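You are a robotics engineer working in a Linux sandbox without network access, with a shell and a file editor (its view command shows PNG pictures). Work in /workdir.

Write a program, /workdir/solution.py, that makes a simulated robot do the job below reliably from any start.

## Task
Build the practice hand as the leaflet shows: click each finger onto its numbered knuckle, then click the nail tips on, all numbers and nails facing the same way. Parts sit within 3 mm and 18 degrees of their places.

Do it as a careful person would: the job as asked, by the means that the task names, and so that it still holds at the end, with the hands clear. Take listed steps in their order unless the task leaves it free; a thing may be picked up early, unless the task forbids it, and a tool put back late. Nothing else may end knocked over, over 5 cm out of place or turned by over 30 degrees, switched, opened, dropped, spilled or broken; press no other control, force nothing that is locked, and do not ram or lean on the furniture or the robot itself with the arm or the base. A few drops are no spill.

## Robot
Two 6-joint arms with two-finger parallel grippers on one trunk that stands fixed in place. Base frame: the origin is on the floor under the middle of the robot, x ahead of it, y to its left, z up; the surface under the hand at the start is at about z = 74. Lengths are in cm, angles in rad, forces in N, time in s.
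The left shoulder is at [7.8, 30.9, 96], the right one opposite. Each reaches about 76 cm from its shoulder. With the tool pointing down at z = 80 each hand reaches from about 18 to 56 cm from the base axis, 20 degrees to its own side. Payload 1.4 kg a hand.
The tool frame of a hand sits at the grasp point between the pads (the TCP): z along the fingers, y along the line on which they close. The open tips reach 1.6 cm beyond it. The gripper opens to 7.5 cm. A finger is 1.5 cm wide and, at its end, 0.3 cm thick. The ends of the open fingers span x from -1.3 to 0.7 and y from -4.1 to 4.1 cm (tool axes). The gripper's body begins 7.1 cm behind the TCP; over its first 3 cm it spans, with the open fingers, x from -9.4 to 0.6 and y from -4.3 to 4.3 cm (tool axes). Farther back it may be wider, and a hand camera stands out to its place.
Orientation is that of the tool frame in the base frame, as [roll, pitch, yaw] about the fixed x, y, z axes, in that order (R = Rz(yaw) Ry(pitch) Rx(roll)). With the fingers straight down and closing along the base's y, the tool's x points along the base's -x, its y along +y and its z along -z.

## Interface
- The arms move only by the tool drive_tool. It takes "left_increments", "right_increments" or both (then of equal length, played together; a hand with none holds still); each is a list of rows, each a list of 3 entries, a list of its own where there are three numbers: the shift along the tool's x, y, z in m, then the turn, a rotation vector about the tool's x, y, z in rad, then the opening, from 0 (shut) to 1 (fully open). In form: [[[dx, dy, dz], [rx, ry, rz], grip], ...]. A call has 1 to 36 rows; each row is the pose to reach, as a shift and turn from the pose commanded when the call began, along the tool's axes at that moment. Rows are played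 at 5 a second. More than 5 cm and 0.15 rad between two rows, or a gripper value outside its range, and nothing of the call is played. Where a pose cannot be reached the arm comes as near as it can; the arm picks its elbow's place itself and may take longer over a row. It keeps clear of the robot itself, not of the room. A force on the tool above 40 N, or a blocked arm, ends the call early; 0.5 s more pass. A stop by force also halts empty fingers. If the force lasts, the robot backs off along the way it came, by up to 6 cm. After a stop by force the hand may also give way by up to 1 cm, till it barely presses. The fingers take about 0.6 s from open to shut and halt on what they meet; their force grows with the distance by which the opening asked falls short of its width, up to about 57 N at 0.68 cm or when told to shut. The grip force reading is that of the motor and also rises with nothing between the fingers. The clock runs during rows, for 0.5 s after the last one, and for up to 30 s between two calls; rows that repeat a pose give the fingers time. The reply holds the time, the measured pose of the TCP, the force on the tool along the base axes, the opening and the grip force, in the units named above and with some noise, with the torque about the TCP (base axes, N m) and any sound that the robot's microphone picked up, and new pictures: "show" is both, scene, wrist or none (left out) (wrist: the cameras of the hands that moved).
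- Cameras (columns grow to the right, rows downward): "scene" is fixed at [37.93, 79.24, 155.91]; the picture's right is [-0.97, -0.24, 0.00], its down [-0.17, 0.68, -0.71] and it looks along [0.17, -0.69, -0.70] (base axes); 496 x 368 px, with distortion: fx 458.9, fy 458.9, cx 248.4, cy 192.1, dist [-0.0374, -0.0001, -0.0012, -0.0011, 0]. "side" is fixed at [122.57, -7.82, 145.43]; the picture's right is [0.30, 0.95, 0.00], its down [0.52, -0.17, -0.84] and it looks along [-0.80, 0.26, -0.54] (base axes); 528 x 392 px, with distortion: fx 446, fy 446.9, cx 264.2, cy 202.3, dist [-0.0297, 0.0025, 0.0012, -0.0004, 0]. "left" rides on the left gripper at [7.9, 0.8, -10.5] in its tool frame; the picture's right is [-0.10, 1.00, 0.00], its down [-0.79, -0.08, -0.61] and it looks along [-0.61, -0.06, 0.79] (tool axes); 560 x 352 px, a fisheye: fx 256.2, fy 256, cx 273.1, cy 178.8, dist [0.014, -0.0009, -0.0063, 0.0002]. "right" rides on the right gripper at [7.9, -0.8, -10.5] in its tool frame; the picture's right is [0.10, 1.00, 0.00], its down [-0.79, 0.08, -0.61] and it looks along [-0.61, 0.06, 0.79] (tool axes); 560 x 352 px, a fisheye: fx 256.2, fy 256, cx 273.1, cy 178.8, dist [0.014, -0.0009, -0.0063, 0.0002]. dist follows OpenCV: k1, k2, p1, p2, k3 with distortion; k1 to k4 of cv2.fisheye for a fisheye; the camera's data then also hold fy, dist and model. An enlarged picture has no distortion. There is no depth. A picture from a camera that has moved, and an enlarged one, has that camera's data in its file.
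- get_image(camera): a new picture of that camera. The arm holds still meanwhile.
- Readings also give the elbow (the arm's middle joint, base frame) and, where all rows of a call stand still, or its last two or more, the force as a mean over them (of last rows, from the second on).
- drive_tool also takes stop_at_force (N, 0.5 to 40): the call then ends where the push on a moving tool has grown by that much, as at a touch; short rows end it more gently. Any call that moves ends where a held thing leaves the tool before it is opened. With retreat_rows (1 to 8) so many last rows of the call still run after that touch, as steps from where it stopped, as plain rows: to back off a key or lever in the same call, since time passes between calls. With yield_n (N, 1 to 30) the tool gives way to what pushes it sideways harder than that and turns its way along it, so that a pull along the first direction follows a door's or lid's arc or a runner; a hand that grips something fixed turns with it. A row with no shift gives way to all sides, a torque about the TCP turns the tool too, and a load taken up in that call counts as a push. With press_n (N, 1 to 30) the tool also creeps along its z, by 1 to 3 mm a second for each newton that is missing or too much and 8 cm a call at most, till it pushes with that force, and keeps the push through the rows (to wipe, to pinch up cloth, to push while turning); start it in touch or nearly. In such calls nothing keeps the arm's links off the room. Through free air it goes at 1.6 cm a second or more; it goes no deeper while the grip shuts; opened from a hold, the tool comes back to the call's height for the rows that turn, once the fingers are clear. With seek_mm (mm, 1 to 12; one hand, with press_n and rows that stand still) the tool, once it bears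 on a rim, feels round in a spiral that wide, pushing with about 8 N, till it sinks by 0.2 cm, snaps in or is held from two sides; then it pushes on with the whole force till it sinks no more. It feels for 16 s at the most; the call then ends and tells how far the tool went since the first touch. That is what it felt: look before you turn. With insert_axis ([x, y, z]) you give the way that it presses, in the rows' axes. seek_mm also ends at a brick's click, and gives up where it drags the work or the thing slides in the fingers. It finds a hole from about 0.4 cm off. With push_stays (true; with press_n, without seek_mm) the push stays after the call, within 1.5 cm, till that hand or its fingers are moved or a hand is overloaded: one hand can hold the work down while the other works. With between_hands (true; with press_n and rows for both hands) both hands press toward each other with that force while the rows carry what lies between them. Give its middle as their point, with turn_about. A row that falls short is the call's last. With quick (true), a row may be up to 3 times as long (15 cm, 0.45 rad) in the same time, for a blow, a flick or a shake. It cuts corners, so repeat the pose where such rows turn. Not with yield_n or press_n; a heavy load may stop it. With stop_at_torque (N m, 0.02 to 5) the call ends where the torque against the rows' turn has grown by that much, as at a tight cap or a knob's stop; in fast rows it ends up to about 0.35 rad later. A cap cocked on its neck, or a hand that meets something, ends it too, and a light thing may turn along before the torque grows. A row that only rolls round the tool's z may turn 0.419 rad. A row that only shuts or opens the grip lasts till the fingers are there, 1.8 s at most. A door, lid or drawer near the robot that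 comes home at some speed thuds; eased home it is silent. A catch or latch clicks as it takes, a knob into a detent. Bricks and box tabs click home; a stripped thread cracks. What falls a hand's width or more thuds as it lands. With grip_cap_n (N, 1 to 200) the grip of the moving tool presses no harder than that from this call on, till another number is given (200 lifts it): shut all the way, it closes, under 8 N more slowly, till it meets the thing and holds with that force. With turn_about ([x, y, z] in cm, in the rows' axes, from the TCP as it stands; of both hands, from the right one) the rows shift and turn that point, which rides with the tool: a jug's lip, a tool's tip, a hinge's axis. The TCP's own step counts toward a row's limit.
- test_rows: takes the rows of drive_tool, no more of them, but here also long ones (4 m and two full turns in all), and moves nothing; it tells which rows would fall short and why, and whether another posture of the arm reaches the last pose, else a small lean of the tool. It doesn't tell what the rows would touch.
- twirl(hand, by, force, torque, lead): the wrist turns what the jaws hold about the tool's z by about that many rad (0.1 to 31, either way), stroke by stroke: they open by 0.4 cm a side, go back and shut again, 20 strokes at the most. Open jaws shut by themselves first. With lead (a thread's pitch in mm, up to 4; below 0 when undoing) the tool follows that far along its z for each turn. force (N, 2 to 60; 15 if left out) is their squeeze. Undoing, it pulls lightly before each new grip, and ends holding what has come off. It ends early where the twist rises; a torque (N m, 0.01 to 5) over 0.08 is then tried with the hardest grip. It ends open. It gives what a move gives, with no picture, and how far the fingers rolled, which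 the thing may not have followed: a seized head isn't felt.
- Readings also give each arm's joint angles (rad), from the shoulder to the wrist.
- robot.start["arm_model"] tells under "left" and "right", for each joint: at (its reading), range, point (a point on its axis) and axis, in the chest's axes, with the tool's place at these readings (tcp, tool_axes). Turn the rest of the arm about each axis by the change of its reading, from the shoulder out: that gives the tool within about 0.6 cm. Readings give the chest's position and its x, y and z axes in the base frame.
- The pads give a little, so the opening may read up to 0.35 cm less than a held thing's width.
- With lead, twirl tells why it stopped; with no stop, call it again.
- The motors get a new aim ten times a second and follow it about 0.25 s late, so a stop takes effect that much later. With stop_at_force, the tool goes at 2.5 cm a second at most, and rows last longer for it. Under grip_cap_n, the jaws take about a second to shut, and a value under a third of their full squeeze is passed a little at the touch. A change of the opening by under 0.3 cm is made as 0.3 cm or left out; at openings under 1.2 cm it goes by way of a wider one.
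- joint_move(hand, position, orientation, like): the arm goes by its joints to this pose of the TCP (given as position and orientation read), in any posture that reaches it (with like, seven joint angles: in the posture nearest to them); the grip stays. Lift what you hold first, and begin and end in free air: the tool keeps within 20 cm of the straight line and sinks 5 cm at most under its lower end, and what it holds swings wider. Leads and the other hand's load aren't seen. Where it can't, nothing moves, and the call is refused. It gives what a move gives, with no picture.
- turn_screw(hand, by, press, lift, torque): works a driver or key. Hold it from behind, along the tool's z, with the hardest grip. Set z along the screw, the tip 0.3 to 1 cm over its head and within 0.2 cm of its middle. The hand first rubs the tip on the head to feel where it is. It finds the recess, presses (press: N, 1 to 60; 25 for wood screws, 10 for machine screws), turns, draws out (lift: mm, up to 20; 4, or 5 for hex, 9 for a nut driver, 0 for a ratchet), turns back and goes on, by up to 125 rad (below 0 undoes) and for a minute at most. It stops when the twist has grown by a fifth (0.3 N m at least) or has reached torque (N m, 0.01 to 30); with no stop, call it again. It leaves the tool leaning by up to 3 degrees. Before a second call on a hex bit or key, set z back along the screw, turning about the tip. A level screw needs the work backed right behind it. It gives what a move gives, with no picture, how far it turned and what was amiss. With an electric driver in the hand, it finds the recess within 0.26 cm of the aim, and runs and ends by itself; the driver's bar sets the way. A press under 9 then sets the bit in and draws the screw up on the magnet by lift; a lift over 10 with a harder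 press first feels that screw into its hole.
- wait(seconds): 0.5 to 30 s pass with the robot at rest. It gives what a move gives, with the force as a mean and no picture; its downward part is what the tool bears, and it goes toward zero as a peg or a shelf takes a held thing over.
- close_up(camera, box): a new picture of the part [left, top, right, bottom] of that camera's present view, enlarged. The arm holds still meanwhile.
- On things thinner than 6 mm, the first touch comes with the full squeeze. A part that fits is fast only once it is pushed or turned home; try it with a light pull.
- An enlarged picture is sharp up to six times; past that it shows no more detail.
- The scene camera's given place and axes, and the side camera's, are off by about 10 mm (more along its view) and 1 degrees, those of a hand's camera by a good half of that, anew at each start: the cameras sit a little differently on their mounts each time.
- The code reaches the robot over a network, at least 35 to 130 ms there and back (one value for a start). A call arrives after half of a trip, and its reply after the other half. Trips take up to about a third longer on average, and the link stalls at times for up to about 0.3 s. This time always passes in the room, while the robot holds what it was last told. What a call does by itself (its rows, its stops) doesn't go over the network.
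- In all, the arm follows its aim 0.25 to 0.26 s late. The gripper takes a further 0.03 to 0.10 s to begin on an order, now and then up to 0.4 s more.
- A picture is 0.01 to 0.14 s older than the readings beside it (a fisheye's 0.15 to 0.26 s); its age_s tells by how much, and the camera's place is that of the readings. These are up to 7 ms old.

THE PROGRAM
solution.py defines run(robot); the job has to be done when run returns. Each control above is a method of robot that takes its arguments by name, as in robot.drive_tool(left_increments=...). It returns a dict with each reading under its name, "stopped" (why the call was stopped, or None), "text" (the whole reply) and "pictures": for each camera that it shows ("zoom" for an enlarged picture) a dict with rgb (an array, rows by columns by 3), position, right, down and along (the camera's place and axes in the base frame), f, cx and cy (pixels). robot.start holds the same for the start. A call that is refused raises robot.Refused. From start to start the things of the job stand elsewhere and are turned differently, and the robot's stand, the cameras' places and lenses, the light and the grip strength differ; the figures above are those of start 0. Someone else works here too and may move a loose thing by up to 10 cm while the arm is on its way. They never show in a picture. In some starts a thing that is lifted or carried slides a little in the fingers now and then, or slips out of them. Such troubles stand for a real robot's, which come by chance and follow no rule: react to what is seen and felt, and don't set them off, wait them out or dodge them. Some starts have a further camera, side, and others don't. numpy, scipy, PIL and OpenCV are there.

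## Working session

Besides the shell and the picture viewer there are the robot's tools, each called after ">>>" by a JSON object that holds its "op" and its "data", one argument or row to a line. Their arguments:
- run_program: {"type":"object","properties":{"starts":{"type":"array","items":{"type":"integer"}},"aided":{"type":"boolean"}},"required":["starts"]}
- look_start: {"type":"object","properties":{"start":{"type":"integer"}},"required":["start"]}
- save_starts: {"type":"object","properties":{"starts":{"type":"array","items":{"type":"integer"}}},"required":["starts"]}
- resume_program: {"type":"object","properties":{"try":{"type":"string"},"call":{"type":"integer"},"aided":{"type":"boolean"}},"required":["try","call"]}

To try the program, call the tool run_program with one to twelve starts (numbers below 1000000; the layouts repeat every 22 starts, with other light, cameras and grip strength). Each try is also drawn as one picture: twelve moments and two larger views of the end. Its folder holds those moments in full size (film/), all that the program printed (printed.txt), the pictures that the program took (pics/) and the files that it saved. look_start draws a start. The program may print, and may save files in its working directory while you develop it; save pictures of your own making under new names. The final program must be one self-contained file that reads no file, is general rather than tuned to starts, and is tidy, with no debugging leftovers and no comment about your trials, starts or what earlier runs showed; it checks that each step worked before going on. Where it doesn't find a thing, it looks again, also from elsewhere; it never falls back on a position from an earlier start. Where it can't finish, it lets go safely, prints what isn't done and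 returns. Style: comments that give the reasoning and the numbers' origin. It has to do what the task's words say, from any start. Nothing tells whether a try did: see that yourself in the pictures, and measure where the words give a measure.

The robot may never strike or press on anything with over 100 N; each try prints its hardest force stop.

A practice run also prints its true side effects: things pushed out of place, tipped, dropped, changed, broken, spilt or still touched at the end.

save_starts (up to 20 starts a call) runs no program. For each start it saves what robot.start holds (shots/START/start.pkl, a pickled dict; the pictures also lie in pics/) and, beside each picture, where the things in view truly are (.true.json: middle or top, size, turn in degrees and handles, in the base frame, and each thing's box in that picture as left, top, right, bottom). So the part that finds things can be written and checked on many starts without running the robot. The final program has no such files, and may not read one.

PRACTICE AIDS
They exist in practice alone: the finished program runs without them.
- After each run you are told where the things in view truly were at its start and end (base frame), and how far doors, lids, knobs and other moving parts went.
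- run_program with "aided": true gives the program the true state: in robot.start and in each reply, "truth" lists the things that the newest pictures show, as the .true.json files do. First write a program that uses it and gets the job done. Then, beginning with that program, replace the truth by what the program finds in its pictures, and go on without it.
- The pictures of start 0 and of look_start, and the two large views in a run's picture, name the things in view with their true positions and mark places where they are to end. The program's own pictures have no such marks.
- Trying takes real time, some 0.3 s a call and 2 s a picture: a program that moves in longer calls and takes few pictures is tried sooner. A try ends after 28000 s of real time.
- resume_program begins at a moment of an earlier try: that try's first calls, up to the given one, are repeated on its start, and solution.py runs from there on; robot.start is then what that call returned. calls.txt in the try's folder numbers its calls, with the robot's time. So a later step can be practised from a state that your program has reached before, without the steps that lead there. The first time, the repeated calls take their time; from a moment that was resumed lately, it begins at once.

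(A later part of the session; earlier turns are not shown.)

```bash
        return u, unit(self.pixels(apply(T, S[:, :3] + 0.01 * S[:, 3:])) - u)[:, ::-1] * (1, -1)

    def nearest_edge(self, u, n, spread):
        """How far along each normal the likeliest edge lies, and a score from 0 to 1 for its strength and nearness."""
        reach = int(np.ceil(2.5 * spread)) + 1
        steps = np.arange(-reach - 1, reach + 2)
        across, along = u[:, None] + steps[:, None] * n[:, None], n[:, None, ::-1] * (1, -1)
        line = np.mean([self.tones_at(across + side * along) for side in (-1.5, 0, 1.5)], 0)
        g = np.linalg.norm(line[:, 2:] - line[:, :-2], axis=2)
        before, mid, after = g[:, :-2], g[:, 1:-1], g[:, 2:]
        peak = (mid >= before) & (mid > after)
        off = steps[2:-2] + peak * 0.5 * (before - after) / np.minimum(before - 2 * mid + after, -1e-6)
        score = peak * mid ** 2 / (mid ** 2 + self.FAINT ** 2) * np.exp(-0.5 * (off / spread) ** 2)
        best = np.arange(len(u)), score.argmax(1)
        return off[best], score[best]

    def agreement(self, solids, T, screens):
        """The mean score of a shape's outline: 0.5 to 0.9 where the shape is, 0.1 to 0.35 on other things."""
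        S = self.outline(solids, T, screens, gap=3)
        return self.nearest_edge(*self.trace(S, T), self.slop)[1].mean() if len(S) > 8 else 0.

    def edge_maps(self, blur):
        """Blurred edge strength for 12 directions, less its local mean, so that clutter doesn't attract a shape."""
        gx, gy = cv2.Sobel(self.tones, -1, 1, 0) / 4, cv2.Sobel(self.tones, -1, 0, 1) / 4
        a, b, c = (gx * gx).sum(2), (gy * gy).sum(2), (gx * gy).sum(2)
        strength, angle = (a + b) / (a + b + self.FAINT ** 2), np.arctan2(2 * c, a - b)
        maps = []
        for k in range(12):
            m = (strength * np.maximum(np.cos(angle - k * np.pi / 6), 0) ** 3).astype(np.float32)
            m = cv2.GaussianBlur(cv2.dilate(m, np.ones((2 * blur + 1,) * 2)), (0, 0), blur)
            maps.append(m - 0.7 * cv2.blur(m, (12 * blur + 1,) * 2))
        return np.array(maps)

    def search(self, solids, T, about, reach, screens=(), rolls=(0,), scales=(1,), blur=2):
        """A rough pose: the best shift of the outline within `reach` pixels, for each of the rolls about the line of
        sight to the shape's point `about` and each of the scales of its distance."""
        pivot = apply(T, about)
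        S = self.outline(solids, T, screens, gap=7, margin=-reach / 2)
        pad = 2 * reach + 120
        maps = np.pad(self.edge_maps(blur), ((0, 0), (pad, pad), (pad, pad)))
        best = -np.inf, T, np.zeros(2)
        for roll in rolls:
            for scale in scales:
                trial = pose(pivot * (scale - 1), turn(unit(pivot) * roll)) @ T
                u, n = self.trace(S, trial)
                bins = np.round(np.arctan2(n[:, 1], n[:, 0]) * 12 / np.pi).astype(int) % 12
                votes = np.zeros((2 * reach // blur + 1,) * 2)
                for (x, y), k in zip(np.round(u).astype(int) + pad, bins):
                    if reach <= x < maps.shape[2] - reach and reach <= y < maps.shape[1] - reach:
                        votes += maps[k, y - reach:y + reach + 1:blur, x - reach:x + reach + 1:blur]
                if votes.max() > best[0]:
                    row, column = np.unravel_index(votes.argmax(), votes.shape)
                    best = votes.max(), trial, np.array([column, row]) * blur - reach
        _, T, shift = best
        # A shift of the whole outline is a turn of the camera.
        goal = self.pixels(pivot) + shift
        for _ in range(4):
            X = apply(T, about)
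            u = self.pixels(X)
            slope = np.array([self.pixels(turn(1e-4 * a) @ X) - u for a in np.eye(3)]).T / 1e-4
            T = pose(R=turn(np.linalg.pinv(slope, 1e-3) @ (goal - u))) @ T
        return T

    def fit(self, solids, T, expected, doubt, screens=(), spreads=(5, 4, 3, 2.5, 2, 1.5, 1.2, 1, 1)):
        """Draws the outline from T onto ever nearer edges, weighed against the expected pose and its covariance
        (`doubt`). Gives the pose, its covariance and the agreement."""
        prior = np.linalg.inv(doubt)
        for k, spread in enumerate(np.maximum(spreads, self.slop)):
            if k % 3 == 0:
                S = self.outline(solids, T, screens)
                if len(S) < 12:
                    return expected, doubt, 0.
            u, n = self.trace(S, T)
            miss, score = self.nearest_edge(u, n, spread)
            J = np.array([((self.pixels(apply(nudge(T, d), S[:, :3])) - u) * n).sum(1) for d in 1e-4 * np.eye(6)])
            J = J.T / 1e-4
            weighted = J.T * score / (1.5 * spread) ** 2  # neighbours err alike, so each counts less than in full
            info = prior + weighted @ J
            T = nudge(T, np.linalg.solve(info, weighted @ miss - prior @ offset(expected, T)))
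        return T, np.linalg.inv(info), score.mean()

    def spots(self, camera, level, disc):
        """Up to three likely places (x, y, yaw) of the stand's disc or of a block, from a plan view at that height of
        all that the arms reach. The disc is darker than the board and the wood is redder, on every side."""
        step = 0.4
        x, y = np.meshgrid(np.arange(20, 78, step), np.arange(-60, 85, step))
        u = self.pixels(apply(inverse(camera), np.dstack([x, y, np.full_like(x, level)])))
        plan = cv2.remap(self.shot['rgb'], u.astype(np.float32), None, cv2.INTER_LINEAR)
        red, _, blue = cv2.split(cv2.GaussianBlur(np.log(plan + np.float32(15)), (0, 0), 1))
        if disc:
            tone, yaws = -np.maximum(red, blue), [0.]
            sides = [(6 * ROUND[k:k + 8], ROUND[k:k + 8]) for k in (4, 12, 20)]  # the hand hides the far quarter
        else:
            tone, yaws = red - blue, np.radians(np.arange(-88, 90, 4))
            along = np.linspace(-0.85, 0.85, 16)[:, None]
            sides = [((n + along * n[::-1]) * (4.8, 9.2), n) for n in np.array([(1, 0), (-1, 0), (0, 1), (0, -1)])]
        contrast = []
        for yaw in yaws:
            steps = []
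            for rim, normal in sides:
                kernel = np.zeros((61, 61), np.float32)
                for sign in (1, -1):
                    cells = np.round((rim - sign * 0.9 * normal) @ turn(yaw * UP)[:2, :2].T / step).astype(int) + 30
                    np.add.at(kernel, (cells[:, 1], cells[:, 0]), sign / len(rim))
                steps.append(cv2.filter2D(tone, -1, kernel))
            contrast.append(np.min(steps, 0))
        best, found = np.max(contrast, 0) * self.holds(u, 15) * (x < 66), []
        while len(found) < 3 and best.max() > 0.1:
            k = np.unravel_index(best.argmax(), best.shape)
            found.append((x[k], y[k], yaws[np.argmax([c[k] for c in contrast])]))
            best[np.hypot(x - x[k], y - y[k]) < 9] = 0
        return found
E
cat > src/b_arm.py <<'E'


# ---------------------------------------------------------------- the arms

# A joint acts as a spring with dry friction. These values are measured from the readings' answer to small steps of the
# aim and, for the last two, from wrist pictures. They run: swing, shoulder, elbow, wrist pitch, yaw and roll.
STIFFNESS = np.array([80, 80, 80, 10, 10, 10.])  # N m per rad
FRICTION = np.array([6, 16, 11, 12, 6, 7]) / 1000  # by how much the aim has to lead before a joint moves
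BACKLASH = 0.0029  # the swing joint's play to each side, which its reading doesn't show
FLEX = 0.05  # the share of a joint's lag behind its aim by which its link bends too
STAND, FINGER_BLOCK, NAIL_BLOCK = range(3)  # the bodies on the board


class Links:
    """Forward and inverse kinematics of one arm, from the robot's own arm model."""
    TURNING = [0, 1, 3, 4, 5, 6]  # of the seven readings, the third belongs to no joint

    def __init__(self, model, chest):
        self.home, self.limits = (np.array(model[k])[self.TURNING] for k in ('at', 'range'))
        self.limits[2, 0] = 0.4  # with the elbow any straighter, small steps of the tool take large ones of the joints
        self.points = np.array(model['point'])[self.TURNING] + chest
        self.axes = unit(np.array(model['axis'])[self.TURNING])
        self.tool = pose(np.add(model['tcp'], chest), Rotation.from_matrix(np.array(model['tool_axes']).T).as_matrix())

    def forward(self, q, slopes=False):
        T, points, axes = np.eye(4), [], []
        for point, axis, angle in zip(self.points, self.axes, q - self.home):
            points.append(apply(T, point))
            axes.append(T[:3, :3] @ axis)
            R = turn(axis * angle)
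            T = T @ pose(point - R @ point, R)
        T = T @ self.tool
        return (T, np.c_[np.cross(axes, T[:3, 3] - np.array(points)), axes].T) if slopes else T

    def solve(self, goal, q):
        """Joint angles for a pose by damped least squares, and what is missed (a radian counts as 20 cm)."""
        weight = np.repeat([1, 20], 3)
        for _ in range(60):
            T, J = self.forward(q, True)
            miss = weight * (offset(T, goal).reshape(2, 3) @ T[:3, :3].T).ravel()
            J = J * weight[:, None]
            J = J * ~np.where(J.T @ miss < 0, q <= self.limits[:, 0], q >= self.limits[:, 1])
            step = np.linalg.solve(J.T @ J + (0.5 + 10 * np.linalg.norm(miss)) * np.eye(6), J.T @ miss)
            q = np.clip(q + step / max(1, abs(step).max() / 0.4), *self.limits.T)
            if abs(step).max() < 1e-5:
                break
        return q, np.linalg.norm(miss)


class Belief:
    """Kalman estimate of the board's height, of x, y and yaw of each body, and of six joint errors for each arm.

    A `view` is a function from such a state to a body's pose in a camera's axes.
    """

    def __init__(self):
        # The board, 0.8 thick, lies on a top at about 74. The joint errors add up to the 2 to 6 degrees of the tool.
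        self.x = np.r_[74.8, np.zeros(21)]
        self.P = np.diag(np.r_[0.7, np.ones(9), np.tile([.02, .015, .02, .03, .04, .04], 2)] ** 2)

    def place(self, body, x=None):
        x = self.x if x is None else x
        a, b, yaw = x[1 + 3 * body:4 + 3 * body]
        return pose((a, b, x[0]), turn(yaw * UP))

    def guess(self, body, spot):
        """Forgets where a body was and supposes it near that spot."""
        slots = np.arange(3) + 1 + 3 * body
        self.x[slots], self.P[slots], self.P[:, slots] = spot, 0, 0
        self.unsettle(body, 2, 0.1)

    def unsettle(self, body, shift, yaw):
        """Allows for a body having moved by about that much."""
        slots = np.arange(3) + 1 + 3 * body
        self.P[slots, slots] += np.square([shift, shift, yaw])

    def expect(self, view):
        """The expected pose, its slopes and its covariance."""
        T = view(self.x)
        H = np.array([offset(T, view(self.x + d)) for d in 1e-5 * np.eye(len(self.x))]).T / 1e-5
        return T, H, H @ self.P @ H.T

    def learn(self, view, seen, doubt):
        """Takes over a fitted pose and its covariance, in which the expectation is already weighed."""
        _, H, S = self.expect(view)
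        gain = self.P @ H.T @ np.linalg.inv(S)
        self.P = self.P - gain @ (S - doubt) @ gain.T
        for _ in range(3):
            self.x = self.x + gain @ offset(view(self.x), seen)


class Arm:
    """One arm, steered joint by joint, since friction and sag belong to the joints. `q` is where the joints are read,
    and `aim` where they are told to be. Goals are true poses in the base frame; a `point` is in the tool's axes."""

    def __init__(self, robot, side, belief):
        self.robot, self.side, self.belief = robot, side, belief
        self.links = Links(robot.start['arm_model'][side], robot.start['chest position'])
        self.slots = np.arange(6) + (10 if side == 'left' else 16)
        self.q = self.aim = self.links.home
        self.grip, self.slack, self.sounds = 1., 0., ''
        self.sag = np.zeros(6)  # how far the joints come to rest short of their aims; learnt by `move`
        self.kicks = np.outer([-1, 1], FRICTION[:3])  # the big joints' friction in both directions; learnt by `trim`
        self.note(robot.start)
        self.whole = Picture(robot.start['pictures'][side])
        self.mount = self.calibrate()
        self.anchor()

    def calibrate(self):
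        """The camera's pose in the tool's axes. It sits some 6 mm off its given place, which the open jaws show."""
        told, shape = inverse(self.whole.place) @ self.read, jaws(7.5)
        tips = np.array([0, 0, 1.])
        found = self.whole.search(shape, told, tips, 24, scales=np.arange(0.88, 1.13, 0.03), blur=1)
        found = pose(apply(found, tips) - told[:3, :3] @ tips, told[:3, :3])
        doubt = np.diag([1, 1, 1, 1e-4, 1e-4, 1e-4])
        return inverse(self.whole.fit(shape, found, found, doubt, spreads=(3, 2, 2, 1.5, 1.5, 1, 1, 1))[0])

    def note(self, reply):
        """Takes in a reply. The joint angles come from the tool's pose, which is given more finely."""
        self.reply, self.opening = reply, reply[self.side + '_gripper_width']
        self.sounds += ' '.join(re.findall('heard:.*', reply['text']))
        self.read = pose(reply[self.side + '_position'],
                         Rotation.from_euler('xyz', reply[self.side + '_orientation']).as_matrix())
        q = self.links.solve(self.read, self.q)[0]
        self.slack = np.clip(self.slack - (q[0] - self.q[0]), -BACKLASH, BACKLASH)
        # The joint errors change with the posture, by up to 0.3 degrees over a long move.
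        self.belief.P[self.slots, self.slots] += min(0.005, 0.012 * abs(q - self.q).max()) ** 2
        self.q = q

    def error(self, x=None):
        """What the joints' true angles have beyond their readings."""
        return (self.belief.x if x is None else x)[self.slots] + np.r_[self.slack, FLEX * (self.q - self.aim)[1:]]

    def tool(self, x=None):
        return self.links.forward(self.q + self.error(x))

    def levers(self, q, point):
        """How a point shifts with each joint (cm per rad)."""
        T, J = self.links.forward(q, True)
        return J[:3] + np.cross(J[3:].T, T[:3, :3] @ point).T

    def reaches(self, goal):
        q, miss = self.links.solve(goal, self.links.home)
        return miss < 0.05 and abs(q[:, None] - self.links.limits).min() > 0.04

    def picture(self, centre=None):
        """The wrist camera's view or, with a centre (camera axes), the 20 degrees around it at three times the size."""
        if centre is None:
            shot = self.robot.get_image(camera=self.side)['pictures'][self.side]
        else:
            u = np.clip(self.whole.pixels(centre), 95, self.whole.size - 95)
            shot = self.robot.close_up(camera=self.side, box=np.r_[u - 95, u + 95].tolist())['pictures']['zoom']
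        self.belief.P[self.slots, self.slots] += 0.0015 ** 2  # keeps the newest picture the weightiest
        return Picture(shot)

    def anchor(self):
        """Rows count from the commanded pose, which is unknown at first and after a stop. This makes it known."""
        self.aim = self.q
        self.note(self.robot.joint_move(
            hand=self.side, position=self.read[:3, 3].tolist(), like=self.reply[self.side + '_joint angles'],
            orientation=Rotation.from_matrix(self.read[:3, :3]).as_euler('xyz').tolist()))

    def steer(self, aims):
        """Plays joint aims as rows, within the limits of 5 cm, 0.15 rad and 36 rows. Tells if nothing stopped it."""
        steps = [self.aim]
        for aim in aims:
            d = offset(self.links.forward(steps[-1]), self.links.forward(aim))
            count = int(max(np.linalg.norm(d[:3]) / 4, np.linalg.norm(d[3:]) / 0.12)) + 1
            steps += list(np.linspace(steps[-1], aim, count + 1)[1:])
        for k in range(1, len(steps), 36):
            stretch, origin = steps[k:k + 36], self.links.forward(self.aim)
            rows = [[(d[:3] / 100).tolist(), d[3:].tolist(), self.grip]
                    for d in (offset(origin, self.links.forward(aim)) for aim in stretch)]
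            self.note(self.robot.drive_tool(**{self.side + '_increments': rows}))
            self.aim = stretch[-1]
            if self.reply['stopped']:
                self.anchor()
                return False
        return True

    def ease(self, q):
        """The aim that leaves the joints at q in the middle of their friction, so that the tool pushes on nothing."""
        return q + self.sag + np.r_[self.kicks.mean(0), 0, 0, 0]

    def move(self, *goals, stride=2.5):
        """Goes along straight lines, each joint's aim leading by its friction. It ends some 3 mm from the goal."""
        error = self.error()
        T, q, lead, aims = self.tool(), self.q, 0, []
        for goal in goals:
            d = offset(T, goal)
            count = int(max(np.linalg.norm(d[:3]) / stride, np.linalg.norm(d[3:]) / 0.08)) + 1
            for k in range(1, count + 1):
                change = self.links.solve(nudge(T, d * k / count), q + error)[0] - error - q
                lead = lead + (np.sign(change) * FRICTION - lead) * np.minimum(1, abs(change) / 0.004)
                q = q + change
                aims.append(self.ease(q) + lead)
            T = goal
        # A stretched arm takes longer to settle.
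        if not self.steer(aims + [aims[-1]] + [self.ease(q)] * (2 if q[2] > 0.9 else 5)):
            return False
        # A miss of up to 0.003 rad is chance; beyond that it is mostly weight that the motors don't make up for.
        miss = np.clip(q - self.q, -0.02, 0.02)
        self.sag = np.clip(self.sag + 0.7 * (miss - np.clip(miss, -0.003, 0.003)), -0.04, 0.04)
        return True

    def trim(self, point, target, within, above=0.):
        """Brings a point to a target, `within` so much sideways, in height and in reach. Only the three big joints
        move, each kicked just past its friction and eased again. With `above` the point ends that much higher, on the
        arc along which `lower` will take it to the target."""
        for _ in range(8):
            J = self.levers(self.q + self.error(), point)[:, :3]
            change = np.linalg.solve(J, target - apply(self.tool(), point))
            change[1] += above / J[2, 1]
            off = abs(change) * (np.hypot(*J[:2, 0]), abs(J[2, 1]), np.hypot(*J[:2, 2])) / within
            if off.max() < 1:
                return True
            busy, way = np.nonzero(off > 0.7)[0], np.sign(change)
            side = (way[busy] > 0).astype(int)
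            goal = self.q.copy()
            goal[busy] += change[busy]
            aims = np.tile(self.ease(goal), (3, 1))
            # The kick lasts a single row, in which a joint makes about half its way; so the way counts twice.
            aims[0, busy] = (goal + self.sag)[busy] + self.kicks[side, busy] + np.clip(change, -0.008, 0.008)[busy]
            if 0 in busy:  # the swing joint would overshoot, and gets a ramp instead
                aims[:, 0] = np.linspace(self.aim[0], goal[0] + self.sag[0] + self.kicks[side[0], 0], 4)[1:]
            if not self.steer(aims):
                break
            short = np.clip(0.7 * (goal - self.q)[busy], -0.004, 0.004)
            limits = np.sort(way[busy, None] * FRICTION[busy, None] * [0.25, 2]).T
            self.kicks[side, busy] = np.clip(self.kicks[side, busy] + short, *limits)
        return False

    def lower(self, point, by):
        """Lowers a point by the shoulder alone; friction holds the other joints, so it doesn't stray."""
        goal = self.q - np.eye(6)[1] * by / self.levers(self.q, point)[2, 1]
        push = self.ease(goal) + np.sign(goal - self.q) * FRICTION
        self.steer([*np.linspace(self.ease(self.q), push, 5)[1:], push])

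    def press(self, point, level, forces):
        """Winds the joints up so that a point, held at that level, pushes with each of these forces in turn. An aim
        that merely lay deeper would push askew, because the wrist is eight times softer than the arm."""
        error, T = self.error(), self.tool()
        q = self.links.solve(pose((level - apply(T, point)[2]) * UP) @ T, self.q + error)[0]
        give = self.levers(q, point) / 100 / STIFFNESS
        self.steer([self.ease(q - error) + force @ give for force in forces])

    def relax(self):
        self.steer([self.ease(self.q)] * 2)

    def open_to(self, width):
        """Opens or shuts the jaws, with time for their lag and travel (up to 1.1 s)."""
        self.grip = width / 7.5
        self.steer([self.aim] * 6)
E
cat > src/c_job.py <<'E'


# ---------------------------------------------------------------- the job

# The leaflet builds the thumb, then index and little finger, then middle and ring finger; then their nail tips alike.
ORDER = [0, 1, 4, 2, 3]
FINGER_NAMES = ['thumb', 'index finger', 'middle finger', 'ring finger', 'little finger']
COLOURS = [('red', (190, 30, 30)), ('blue', (30, 60, 170)), ('yellow', (230, 190, 20)), ('green', (30, 150, 80)),
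           ('purple', (120, 40, 130))]
BODY_NAMES = ['hand stand', 'finger block', 'nail block']

# Grasps in order of preference: arm, azimuth and tilt of the jaws, and how far behind the part's axis and above its
# foot the TCP lies. The fingers stand only 2.15 apart, so the jaws come in aslant, over the shorter neighbour. The
# values are worked out from the shapes, to keep jaws and camera clearest of the hand, the blocks and the other parts.
FINGER_GRASPS = [[('left', 5, 45, .7, 2.9)],
                 [('left', -20, 42, .6, 3.7)],
                 [('left', -58, 44, 1.05, 4.9), ('left', -45, 50, 1.15, 5.5)],
                 [('left', -64, 45, 1.05, 5.2), ('left', -54, 45, 1.1, 5.25)],
                 [('left', -45, 42, .75, 3.2)]]
NAIL_GRASPS = [[('right', 14, 48, .9, 1.9), ('left', 3, 48, .9, 1.9)],
               [('right', 60, 51, 1.05, 1.9), ('left', -68, 35, .3, 2.1), ('left', -60, 35, .3, 2.1)],
               [('left', -62, 48, 1, 1.9)],
               [('left', -66, 48, 1, 1.9), ('left', -60, 48, 1, 1.9)],
               [('left', -60, 48, 1, 1.9)]]
OPEN = 4.2  # leaves over 1 cm on each side of a part, and as much to its neighbours on the block
HIGH = 103  # here the jaws pass 2.5 cm over the finished hand
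# Where the tool goes to look for a thing (x, y, azimuth, tilt). From each the fisheye takes in most of the board.
OVERVIEWS = [(36, 15, 0, 15), (34, -2, -25, 20), (34, -6, 35, 20), (36, 38, 0, 15), (40, 0, 30, 30), (42, 15, 0, 25)]


class Trouble(Exception):
    """A step that didn't work in any of its attempts."""


class Part:
    """A finger or a nail tip. It stands `at` a place on a `body`, or is held; its `seat` is on the stand."""

    def __init__(self, i, is_nail):
        if is_nail:
            colour, self.rgb = COLOURS[i]
            self.name, self.shape, self.grasps = colour + ' nail tip', nail, NAIL_GRASPS[i]
            self.home, self.at, self.seat = NAIL_BLOCK, NAIL_PEGS[i], KNUCKLES[i] + LENGTHS[i] * UP
            self.height, self.width, self.peg_height = 3.7, 1.68, 0.8
        else:
            self.name, self.shape, self.grasps = FINGER_NAMES[i], partial(finger, i), FINGER_GRASPS[i]
            self.home, self.at, self.seat = FINGER_BLOCK, FINGER_PEGS[i], KNUCKLES[i]
            self.height, self.width, self.peg_height = LENGTHS[i] + 0.8, 2 * FINGER_RADII[i][2], 1.2
        self.body, self.done = self.home, False


def grasp(azimuth, tilt, behind, height):
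    """The tool's pose in a part's axes."""
    return pose(turn(np.radians(azimuth) * UP) @ [-behind, 0, height], leaning(azimuth, tilt))


def circling(force):
    """Forces that push down while 3 N go once round, which works a part over its peg's chamfer or out of a jam."""
    sides = 3 * np.c_[ROUND[::4], np.zeros(8)]
    return [-0.6 * force * UP, *(sides - force * UP), sides[0] - force * UP, -force * UP, -6 * UP]


def ramp(peak):
    """Forces of one straight push."""
    return np.outer(np.r_[np.linspace(6, peak, 6)[1:], peak, np.linspace(peak, 4, 4)[1:]], -UP)


class Job:
    def __init__(self, robot):
        self.belief = Belief()
        self.arms = {side: Arm(robot, side, self.belief) for side in ('left', 'right')}
        self.arm = self.arms['right']
        self.parts = [Part(i, is_nail) for is_nail in (False, True) for i in ORDER]
        self.bodies = [stand(), block(0.4, 1.0, 0.12), block(0.34, 0.6, 0.1)]
        self.found = set()
        # The part in the jaws, and its pose in the tool's axes: now, and when it last came to rest in them.
        self.held = self.hold = self.first_hold = None

    # ---- seeing

    def parts_on(self, body):
        return [part for part in self.parts if part.body == body]

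    def solids(self, body, without=None):
        return self.bodies[body] + [solid for part in self.parts_on(body) if part is not without
                                    for solid in part.shape(part.at)]

    def view(self, body):
        return lambda x=None: inverse(self.arm.tool(x) @ self.arm.mount) @ self.belief.place(body, x)

    def screens(self, body):
        """What may hide a body: the jaws, the other bodies and the held part."""
        tool = inverse(self.arm.mount)
        screens = [(jaws(self.arm.opening), tool, 0.15)]
        screens += [(self.solids(other), self.view(other)(), 0.15) for other in self.found - {body}]
        return screens + ([(self.held.shape(), tool @ self.hold, 0.1)] if self.held else [])

    def match(self, picture, body, about, wide=False):
        """Fits a body both from where it is expected and from a search around its point `about`, and keeps the better.
        A wide search covers the 6 degrees by which the camera may be off, and as much again in place."""
        expected, _, doubt = self.belief.expect(self.view(body))
        solids, screens = self.solids(body), self.screens(body)
        reach, rolls, scale = (40, np.radians([-6, -3, 0, 3, 6]), 0.06) if wide else (14, [0], 0.03)
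        rough = picture.search(solids, expected, about, reach, screens, rolls, (1 - scale, 1, 1 + scale))
        fits = [picture.fit(solids, T, expected, doubt, screens) for T in (expected, rough)]
        return max(fits, key=lambda fit: fit[2])

    def look(self, body, about, wide=False, enlarged=False):
        """Corrects the belief from a wrist picture. Gives the picture, or None if the body isn't where expected."""
        picture = self.arm.picture(apply(self.view(body)(), about) if enlarged else None)
        T, doubt, score = self.match(picture, body, about, wide)
        if score < (0.45 if body == STAND else 0.55):  # many of the hand's edges are faint, skin before skin
            return None
        self.belief.learn(self.view(body), T, doubt)
        return picture

    def shows(self, picture, part, at, T):
        """How well a picture shows a part at a place on its body, whose pose in the camera's axes is T."""
        screens = self.screens(part.body) + [(self.solids(part.body, without=part), T, 0.02)]
        return picture.agreement(part.shape(at), T, screens)

    def recognise(self, picture, body):
        """Seeks a body all over a picture of the board, and tells if it is there."""
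        fits = []
        for x, y, yaw in picture.spots(self.arm.tool() @ self.arm.mount, self.belief.x[0] + BLOCK_TOP, body == STAND):
            # The disc doesn't show the stand's yaw. A block looks the same both ways round, but for its parts.
            for extra in (-0.3, -0.15, 0, 0.15, 0.3) if body == STAND else (0, np.pi):
                self.belief.guess(body, (x, y, yaw + extra))
                T, doubt, score = self.match(picture, body, (0, 0, 0))
                if body != STAND and self.parts_on(body):
                    score = (score + np.mean([self.shows(picture, p, p.at, T) for p in self.parts_on(body)])) / 2
                fits.append((score, (x, y, yaw + extra), T, doubt))
        score, spot, T, doubt = max(fits, key=lambda fit: fit[0], default=(0, None, None, None))
        if score < (0.6 if body == STAND else 0.55):
            return False
        self.belief.guess(body, spot)
        self.belief.learn(self.view(body), T, doubt)
        self.belief.unsettle(body, 0.2, 0.04)  # from afar a fit may catch on the wrong one of two close edges
        self.found.add(body)
        return True

    def sort_out(self, body):
        """Tells which part stands on which peg of a block: fingers by their length, nail tips by their colour."""
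        picture = self.look(body, 3 * UP, enlarged=True)
        if not picture:
            return False
        parts, T = self.parts_on(body), self.view(body)()
        pegs = np.array([part.at for part in parts])
        if body == FINGER_BLOCK:
            likeness = [[picture.agreement(p.shape(at), T, self.screens(body)) for at in pegs] for p in parts]
        else:
            plate = [(-0.885, y, z) for y in (-0.2, 0, 0.2) for z in (1.6, 2, 2.4, 2.8)]
            seen = picture.tones_at(picture.pixels(apply(T, pegs[:, None] + plate))).mean(1)[:, 1:]
            known = Picture.tone(np.array([part.rgb for part in parts]))[:, 1:]
            likeness = unit(known - known.mean(0)) @ unit(seen - seen.mean(0)).T  # the means take out the colour cast
        # Where the picture leaves it open, the order in which the kit is packed decides.
        for part, k in zip(parts, linear_sum_assignment(likeness + 0.05 * np.eye(len(parts)), maximize=True)[1]):
            part.at = pegs[k]
        return True

    def locate(self, body):
        """Finds a body anywhere on the board, from one overview after another."""
        full = body != STAND and len(self.parts_on(body)) == 5
        self.found.discard(body)
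        for x, y, azimuth, tilt in OVERVIEWS:
            goal = pose((x, y, HIGH), leaning(azimuth, tilt))
            if self.arm.reaches(goal):
                self.rise()
                self.arm.move(goal)
                if self.recognise(self.arm.picture(), body) and (not full or self.sort_out(body)):
                    return
        raise Trouble('the %s was not found' % BODY_NAMES[body])

    def check_hold(self, picture, margin):
        """Finds how the part sits in the jaws. The grasp tells that better than a picture can, above all along the line
        of sight; so the part counts as having slid only if that agrees better by the margin."""
        camera, solids = inverse(self.arm.mount), self.held.shape()
        screens = [self.screens(STAND)[0], (self.solids(STAND), self.view(STAND)(), 0.05)]
        expected, doubt = camera @ self.first_hold, np.diag([.06, .06, .1, .012, .012, .01]) ** 2
        firm = picture.fit(solids, camera @ self.hold, expected, doubt, screens)
        slid = max((picture.fit(solids, T, T, 9 * doubt, screens, spreads=(8, 6, 5, 4, 3, 2.5, 2, 2, 2))
                    for T in (expected @ pose(z * UP) for z in np.arange(-1.8, 0.7, 0.3))), key=lambda fit: fit[2])
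        if slid[2] > max(0.45, firm[2] + margin):
            self.hold = self.first_hold = self.arm.mount @ slid[0]
        elif firm[2] > 0.45:
            self.hold = self.arm.mount @ firm[0]

    # ---- moving about

    def rise(self):
        T = self.arm.tool()
        if T[2, 3] < HIGH - 2:
            self.arm.move(pose((HIGH - T[2, 3]) * UP) @ T)

    def park(self):
        """Takes the arm up and out to its own side, clear of the board and of the other arm."""
        self.rise()
        self.arm.move(pose((26, 48 if self.arm.side == 'left' else -48, HIGH), leaning(0, 10)))

    def use(self, side):
        if self.arms[side] is not self.arm:
            self.park()
            self.arm = self.arms[side]

    def travel(self, goal):
        """Goes up clear of the blocks' parts, along a lane 6 cm before the hand, and in and down to the goal."""
        frame = self.belief.place(STAND)
        start, end = (inverse(frame) @ T for T in (self.arm.tool(), goal))
        # The jaws' tips hang 1.5 cm under the TCP. A held part hangs lower, and may slide by another centimetre.
        hanging = start[2, 3] - (start @ self.hold)[2, 3] + 1 if self.held else 1.5
        tallest = max([1] + [part.height for part in self.parts_on(FINGER_BLOCK) + self.parts_on(NAIL_BLOCK)])
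        floor = BLOCK_TOP + tallest + hanging + 1.5
        path = [pose((min(T[0, 3], x), T[1, 3], max(T[2, 3], floor)), T[:3, :3])
                for T, x in ((start, np.inf), (start, -6), (end, -6), (end, np.inf))]
        arrived = self.arm.move(*[frame @ T for T in path], goal)
        self.check_grip()
        return arrived and np.linalg.norm(offset(goal, self.arm.tool())[:3]) < 2.5

    def approach(self, body, goal, about):
        """Goes to a pose near a body and sees that it is still there; if it has been moved, finds it anew."""
        for attempt in range(4):
            if attempt:
                self.locate(body)
            if self.travel(goal()) and self.look(body, about, wide=True):
                return
        raise Trouble('the %s could not be reached' % BODY_NAMES[body])

    # ---- taking a part

    def choose(self, part):
        """The first grasp with which an arm reaches both the part and its seat."""
        ends = [self.belief.place(part.body) @ pose(part.at), self.belief.place(STAND) @ pose(part.seat)]
        for side, *numbers in part.grasps:
            G = grasp(*numbers)
            if all(self.arms[side].reaches(pose(up * UP) @ T @ G) for T in ends for up in (0, 5)):
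                break
        return side, G

    def close_on(self, part, G):
        """Brings the open jaws, which stand about the part, to the grasp G and shuts them. Tells if it is good."""
        arm, body, middle = self.arm, part.body, part.at + 2 * UP
        for _ in range(3):
            if not self.look(body, middle):
                return False
            goal = self.belief.place(body) @ pose(part.at) @ G
            if np.linalg.norm(offset(arm.tool(), goal)[3:]) > 0.025:
                arm.move(goal)
            before = arm.tool()
            settled = arm.trim(np.zeros(3), goal[:3, 3], within=(0.15, 0.12, 0.1))
            if settled and np.linalg.norm(offset(before, arm.tool())[:3]) < 0.3:  # so short a way needs no new look
                break
        arm.open_to(0)
        self.belief.unsettle(body, 0.1, 0.01)  # the closing jaws may draw the block along
        if abs(arm.opening + 0.15 - part.width) > 0.3 or not self.look(body, middle):  # the pads give by 0.15
            return False
        self.hold = self.first_hold = inverse(arm.tool()) @ self.belief.place(body) @ pose(part.at)
        # At the hand the jaws have some 0.4 cm of room, of which the grasp may use up no more than a part.
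        miss = inverse(self.hold)[:3, 3] - G[:3, 3]
        return abs(miss[:2] @ unit(G[:2, 2])) < 0.22 and abs(miss[2]) < 0.3

    def pick(self, part):
        body = part.body
        if body not in self.found:
            self.locate(body)
        side, G = self.choose(part)
        self.use(side)
        hover = max(other.height for other in self.parts_on(body)) + 3 - G[2, 3]

        def goal(up=hover):
            return self.belief.place(body) @ pose(part.at + up * UP) @ G

        for _ in range(3):
            self.arm.grip = OPEN / 7.5
            self.approach(body, goal, part.at + 2 * UP)
            self.arm.move(goal(), goal(0), stride=1.2)
            for _ in range(2):
                if self.close_on(part, G):
                    self.held, part.body = part, None
                    self.arm.move(pose(2 * UP) @ self.arm.tool(), stride=0.4)  # slowly off the peg, 1 cm long
                    self.belief.unsettle(body, 0.1, 0.01)
                    return
                self.arm.open_to(OPEN)
            self.arm.move(pose(hover * UP) @ self.arm.tool(), stride=1.2)
        raise Trouble('the %s could not be picked up' % part.name)

    def check_grip(self):
        if self.held and self.arm.opening < 0.8:  # half the thinnest part's width
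            part, self.held = self.held, None
            raise Trouble('the %s slipped out of the jaws' % part.name)

    # ---- putting it on

    def foot(self):
        """Where the held part's foot is from its seat, in the stand's axes."""
        return (inverse(self.belief.place(STAND)) @ self.arm.tool() @ self.hold)[:3, 3] - self.held.seat

    def seat(self, *shift):
        return self.belief.place(STAND) @ pose(self.held.seat + shift)

    def goal(self, *shift):
        """The tool's pose that has the held part upright, facing as the hand does, so far from its seat."""
        return self.seat(*shift) @ inverse(self.hold)

    def inspect(self, margin=0.09):
        """Sees the hand and the held part in one enlarged picture, so that the camera's own errors cancel."""
        self.check_grip()
        picture = self.look(STAND, self.held.seat + 0.6 * self.foot() + 0.2 * self.held.height * UP, enlarged=True)
        if picture:
            self.check_hold(picture, margin)
        return picture

    def line_up(self, aside):
        """Brings the part's foot 0.5 cm over its peg, or that much aside of it. Tells if it got there."""
        arm, top = self.arm, self.held.peg_height
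        for _ in range(4):
            if not self.inspect():
                return False
            if np.linalg.norm(offset(arm.tool(), self.goal(0, 0, 0))[3:]) > 0.03 or self.foot()[2] < top:
                arm.move(self.goal(*aside, top + 0.8))
            before = self.foot()
            arm.trim(self.hold[:3, 3], self.seat(*aside, top)[:3, 3], within=(0.1, 0.2, 0.08), above=0.5)
            if np.hypot(*(self.foot() - before)[:2]) < 0.15:
                break
        return np.hypot(*(self.foot()[:2] - aside)) < 0.25

    def press_home(self):
        """Sets the part on its peg and pushes ever harder till it snaps. Tells if it did.

        A finger slides down freely, and is lowered all the way first: a force would tip it in the jaws meanwhile. A
        nail tip sinks only under force. Clicks take up to 25 N, and the joints' friction takes up to 10 N more.
        """
        self.arm.lower(self.hold[:3, 3], self.foot()[2] - 0.1)
        first = None
        for k, forces in enumerate([*map(circling, (6, 9, 13)), *map(ramp, (16, 22, 27, 31)), circling(27), ramp(35)]):
            if k < 3 and self.foot()[2] < 0.35:
                continue
            self.arm.press(self.hold[:3, 3], self.seat(0, 0, max(0.15, self.foot()[2] - 0.2))[2, 3], forces)
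            self.belief.unsettle(STAND, 0.03, 0.005)
            self.check_grip()
            if 'snap' in self.arm.sounds:
                return True
            # A part that has skidded off, or hasn't sunk at all under 22 N, isn't on its peg.
            height, astray = self.foot()[2], np.hypot(*self.foot()[:2]) > 0.6
            first = height if first is None else first
            if astray or k >= 4 and height > max(0.35, first - 0.15):
                break
        return False

    def lift_off(self):
        """Draws the part off its peg with a light pull. Tells if it came."""
        self.arm.relax()
        for _ in range(3):
            self.arm.move(self.goal(*self.foot()[:2], self.held.peg_height + 0.9), stride=0.4)
            if self.foot()[2] > self.held.peg_height + 0.3:
                return True
        return False

    def fit_on(self, part):
        arm, top = self.arm, part.peg_height
        arm.sounds = ''
        # The pictures err most along the line of sight, so further attempts are spread along it.
        for shift in 2 * (0, -0.22, 0.22, 0, -0.4, 0.4):
            if shift == 0:  # 3 cm before its seat, the part hides none of the pegs
                self.approach(STAND, lambda: self.goal(-3, 0, top + 1), part.seat)
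                self.inspect()
                arm.move(self.goal(-1.5, 0, top + 0.8), self.goal(0, 0, top + 0.8), stride=0.7)
            ahead = unit((inverse(self.belief.place(STAND)) @ arm.tool())[:2, 2])
            if self.line_up(shift * ahead):
                if self.press_home() or not self.lift_off():  # what withstands the pull is fast, even if unheard
                    return
                self.inspect(margin=0)  # the pushes may have shifted it in the jaws
        raise Trouble('the %s would not go on' % part.name)

    def let_go(self, part):
        """Opens no wider than the neighbours allow, and leaves upward till the jaws' tips are over the part."""
        arm = self.arm
        arm.relax()
        arm.open_to(part.width + 0.4)
        part.body, part.at, self.held = STAND, part.seat, None
        frame = self.belief.place(STAND)
        T = inverse(frame) @ arm.tool()
        clear = part.seat[2] + part.height + 2.5 - T[2, 3]
        arm.move(frame @ pose((-0.3, 0, clear)) @ T, frame @ pose((-4, 0, clear)) @ T, stride=0.8)

    def confirm(self, part):
        """Sees that the part has stayed on, and is right down on its seat rather than 4 mm above it."""
        for attempt in range(3):
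            if attempt:
                self.arm.move(pose((-2, 0, 0)) @ self.arm.tool())
            picture = self.look(STAND, part.seat + 2 * UP, wide=attempt > 0, enlarged=True)
            if picture:
                down, high = (self.shows(picture, part, part.seat + z * UP, self.view(STAND)()) for z in (0, 0.4))
                if down > max(0.4, high):
                    part.done = True
                    return
        raise Trouble('the %s is not seen in its place' % part.name)

    def put_down(self):
        """Stands a part that is still held on the free strip between its block's two rows of pegs."""
        part = self.held
        if not part:
            return
        spot = np.array([0, part.at[1], BLOCK_TOP])

        def goal(up):
            return self.belief.place(part.home) @ pose(spot + up * UP) @ inverse(self.hold)

        if not (self.travel(goal(8)) and self.look(part.home, spot, wide=True)):
            self.approach(part.home, lambda: goal(8), spot)
        self.arm.move(goal(8), goal(-0.3), stride=0.8)
        self.arm.open_to(part.width + 1)
        self.held = None

    def build(self):
        self.use('left')
        self.locate(STAND)
        for part in self.parts:
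            self.pick(part)
            self.fit_on(part)
            self.let_go(part)
            self.confirm(part)


def run(robot):
    job = Job(robot)
    for step in (job.build, job.put_down, job.park):
        try:
            step()
        except (Trouble, robot.Refused) as trouble:
            print('Stopped:', trouble)
    undone = [part.name for part in job.parts if not part.done]
    if undone:
        print('Not put on:', ', '.join(undone))
E
python3 - <<'E'
p='/workdir/src/c_job.py'; s=open(p).read()
s=s.replace("""        if not (self.travel(goal(8)) and self.look(part.home, spot, wide=True)):
            self.approach(part.home, lambda: goal(8), spot)
""","""        self.approach(part.home, lambda: goal(8), spot)
""")
open(p,'w').write(s)
E
awk 'length>120{print FILENAME": "FNR": "length}' src/a_core.py src/b_arm.py src/c_job.py; wc -l src/[abc]_*.py
```

```text
  355 src/a_core.py
  253 src/b_arm.py
  431 src/c_job.py
 1039 total
```

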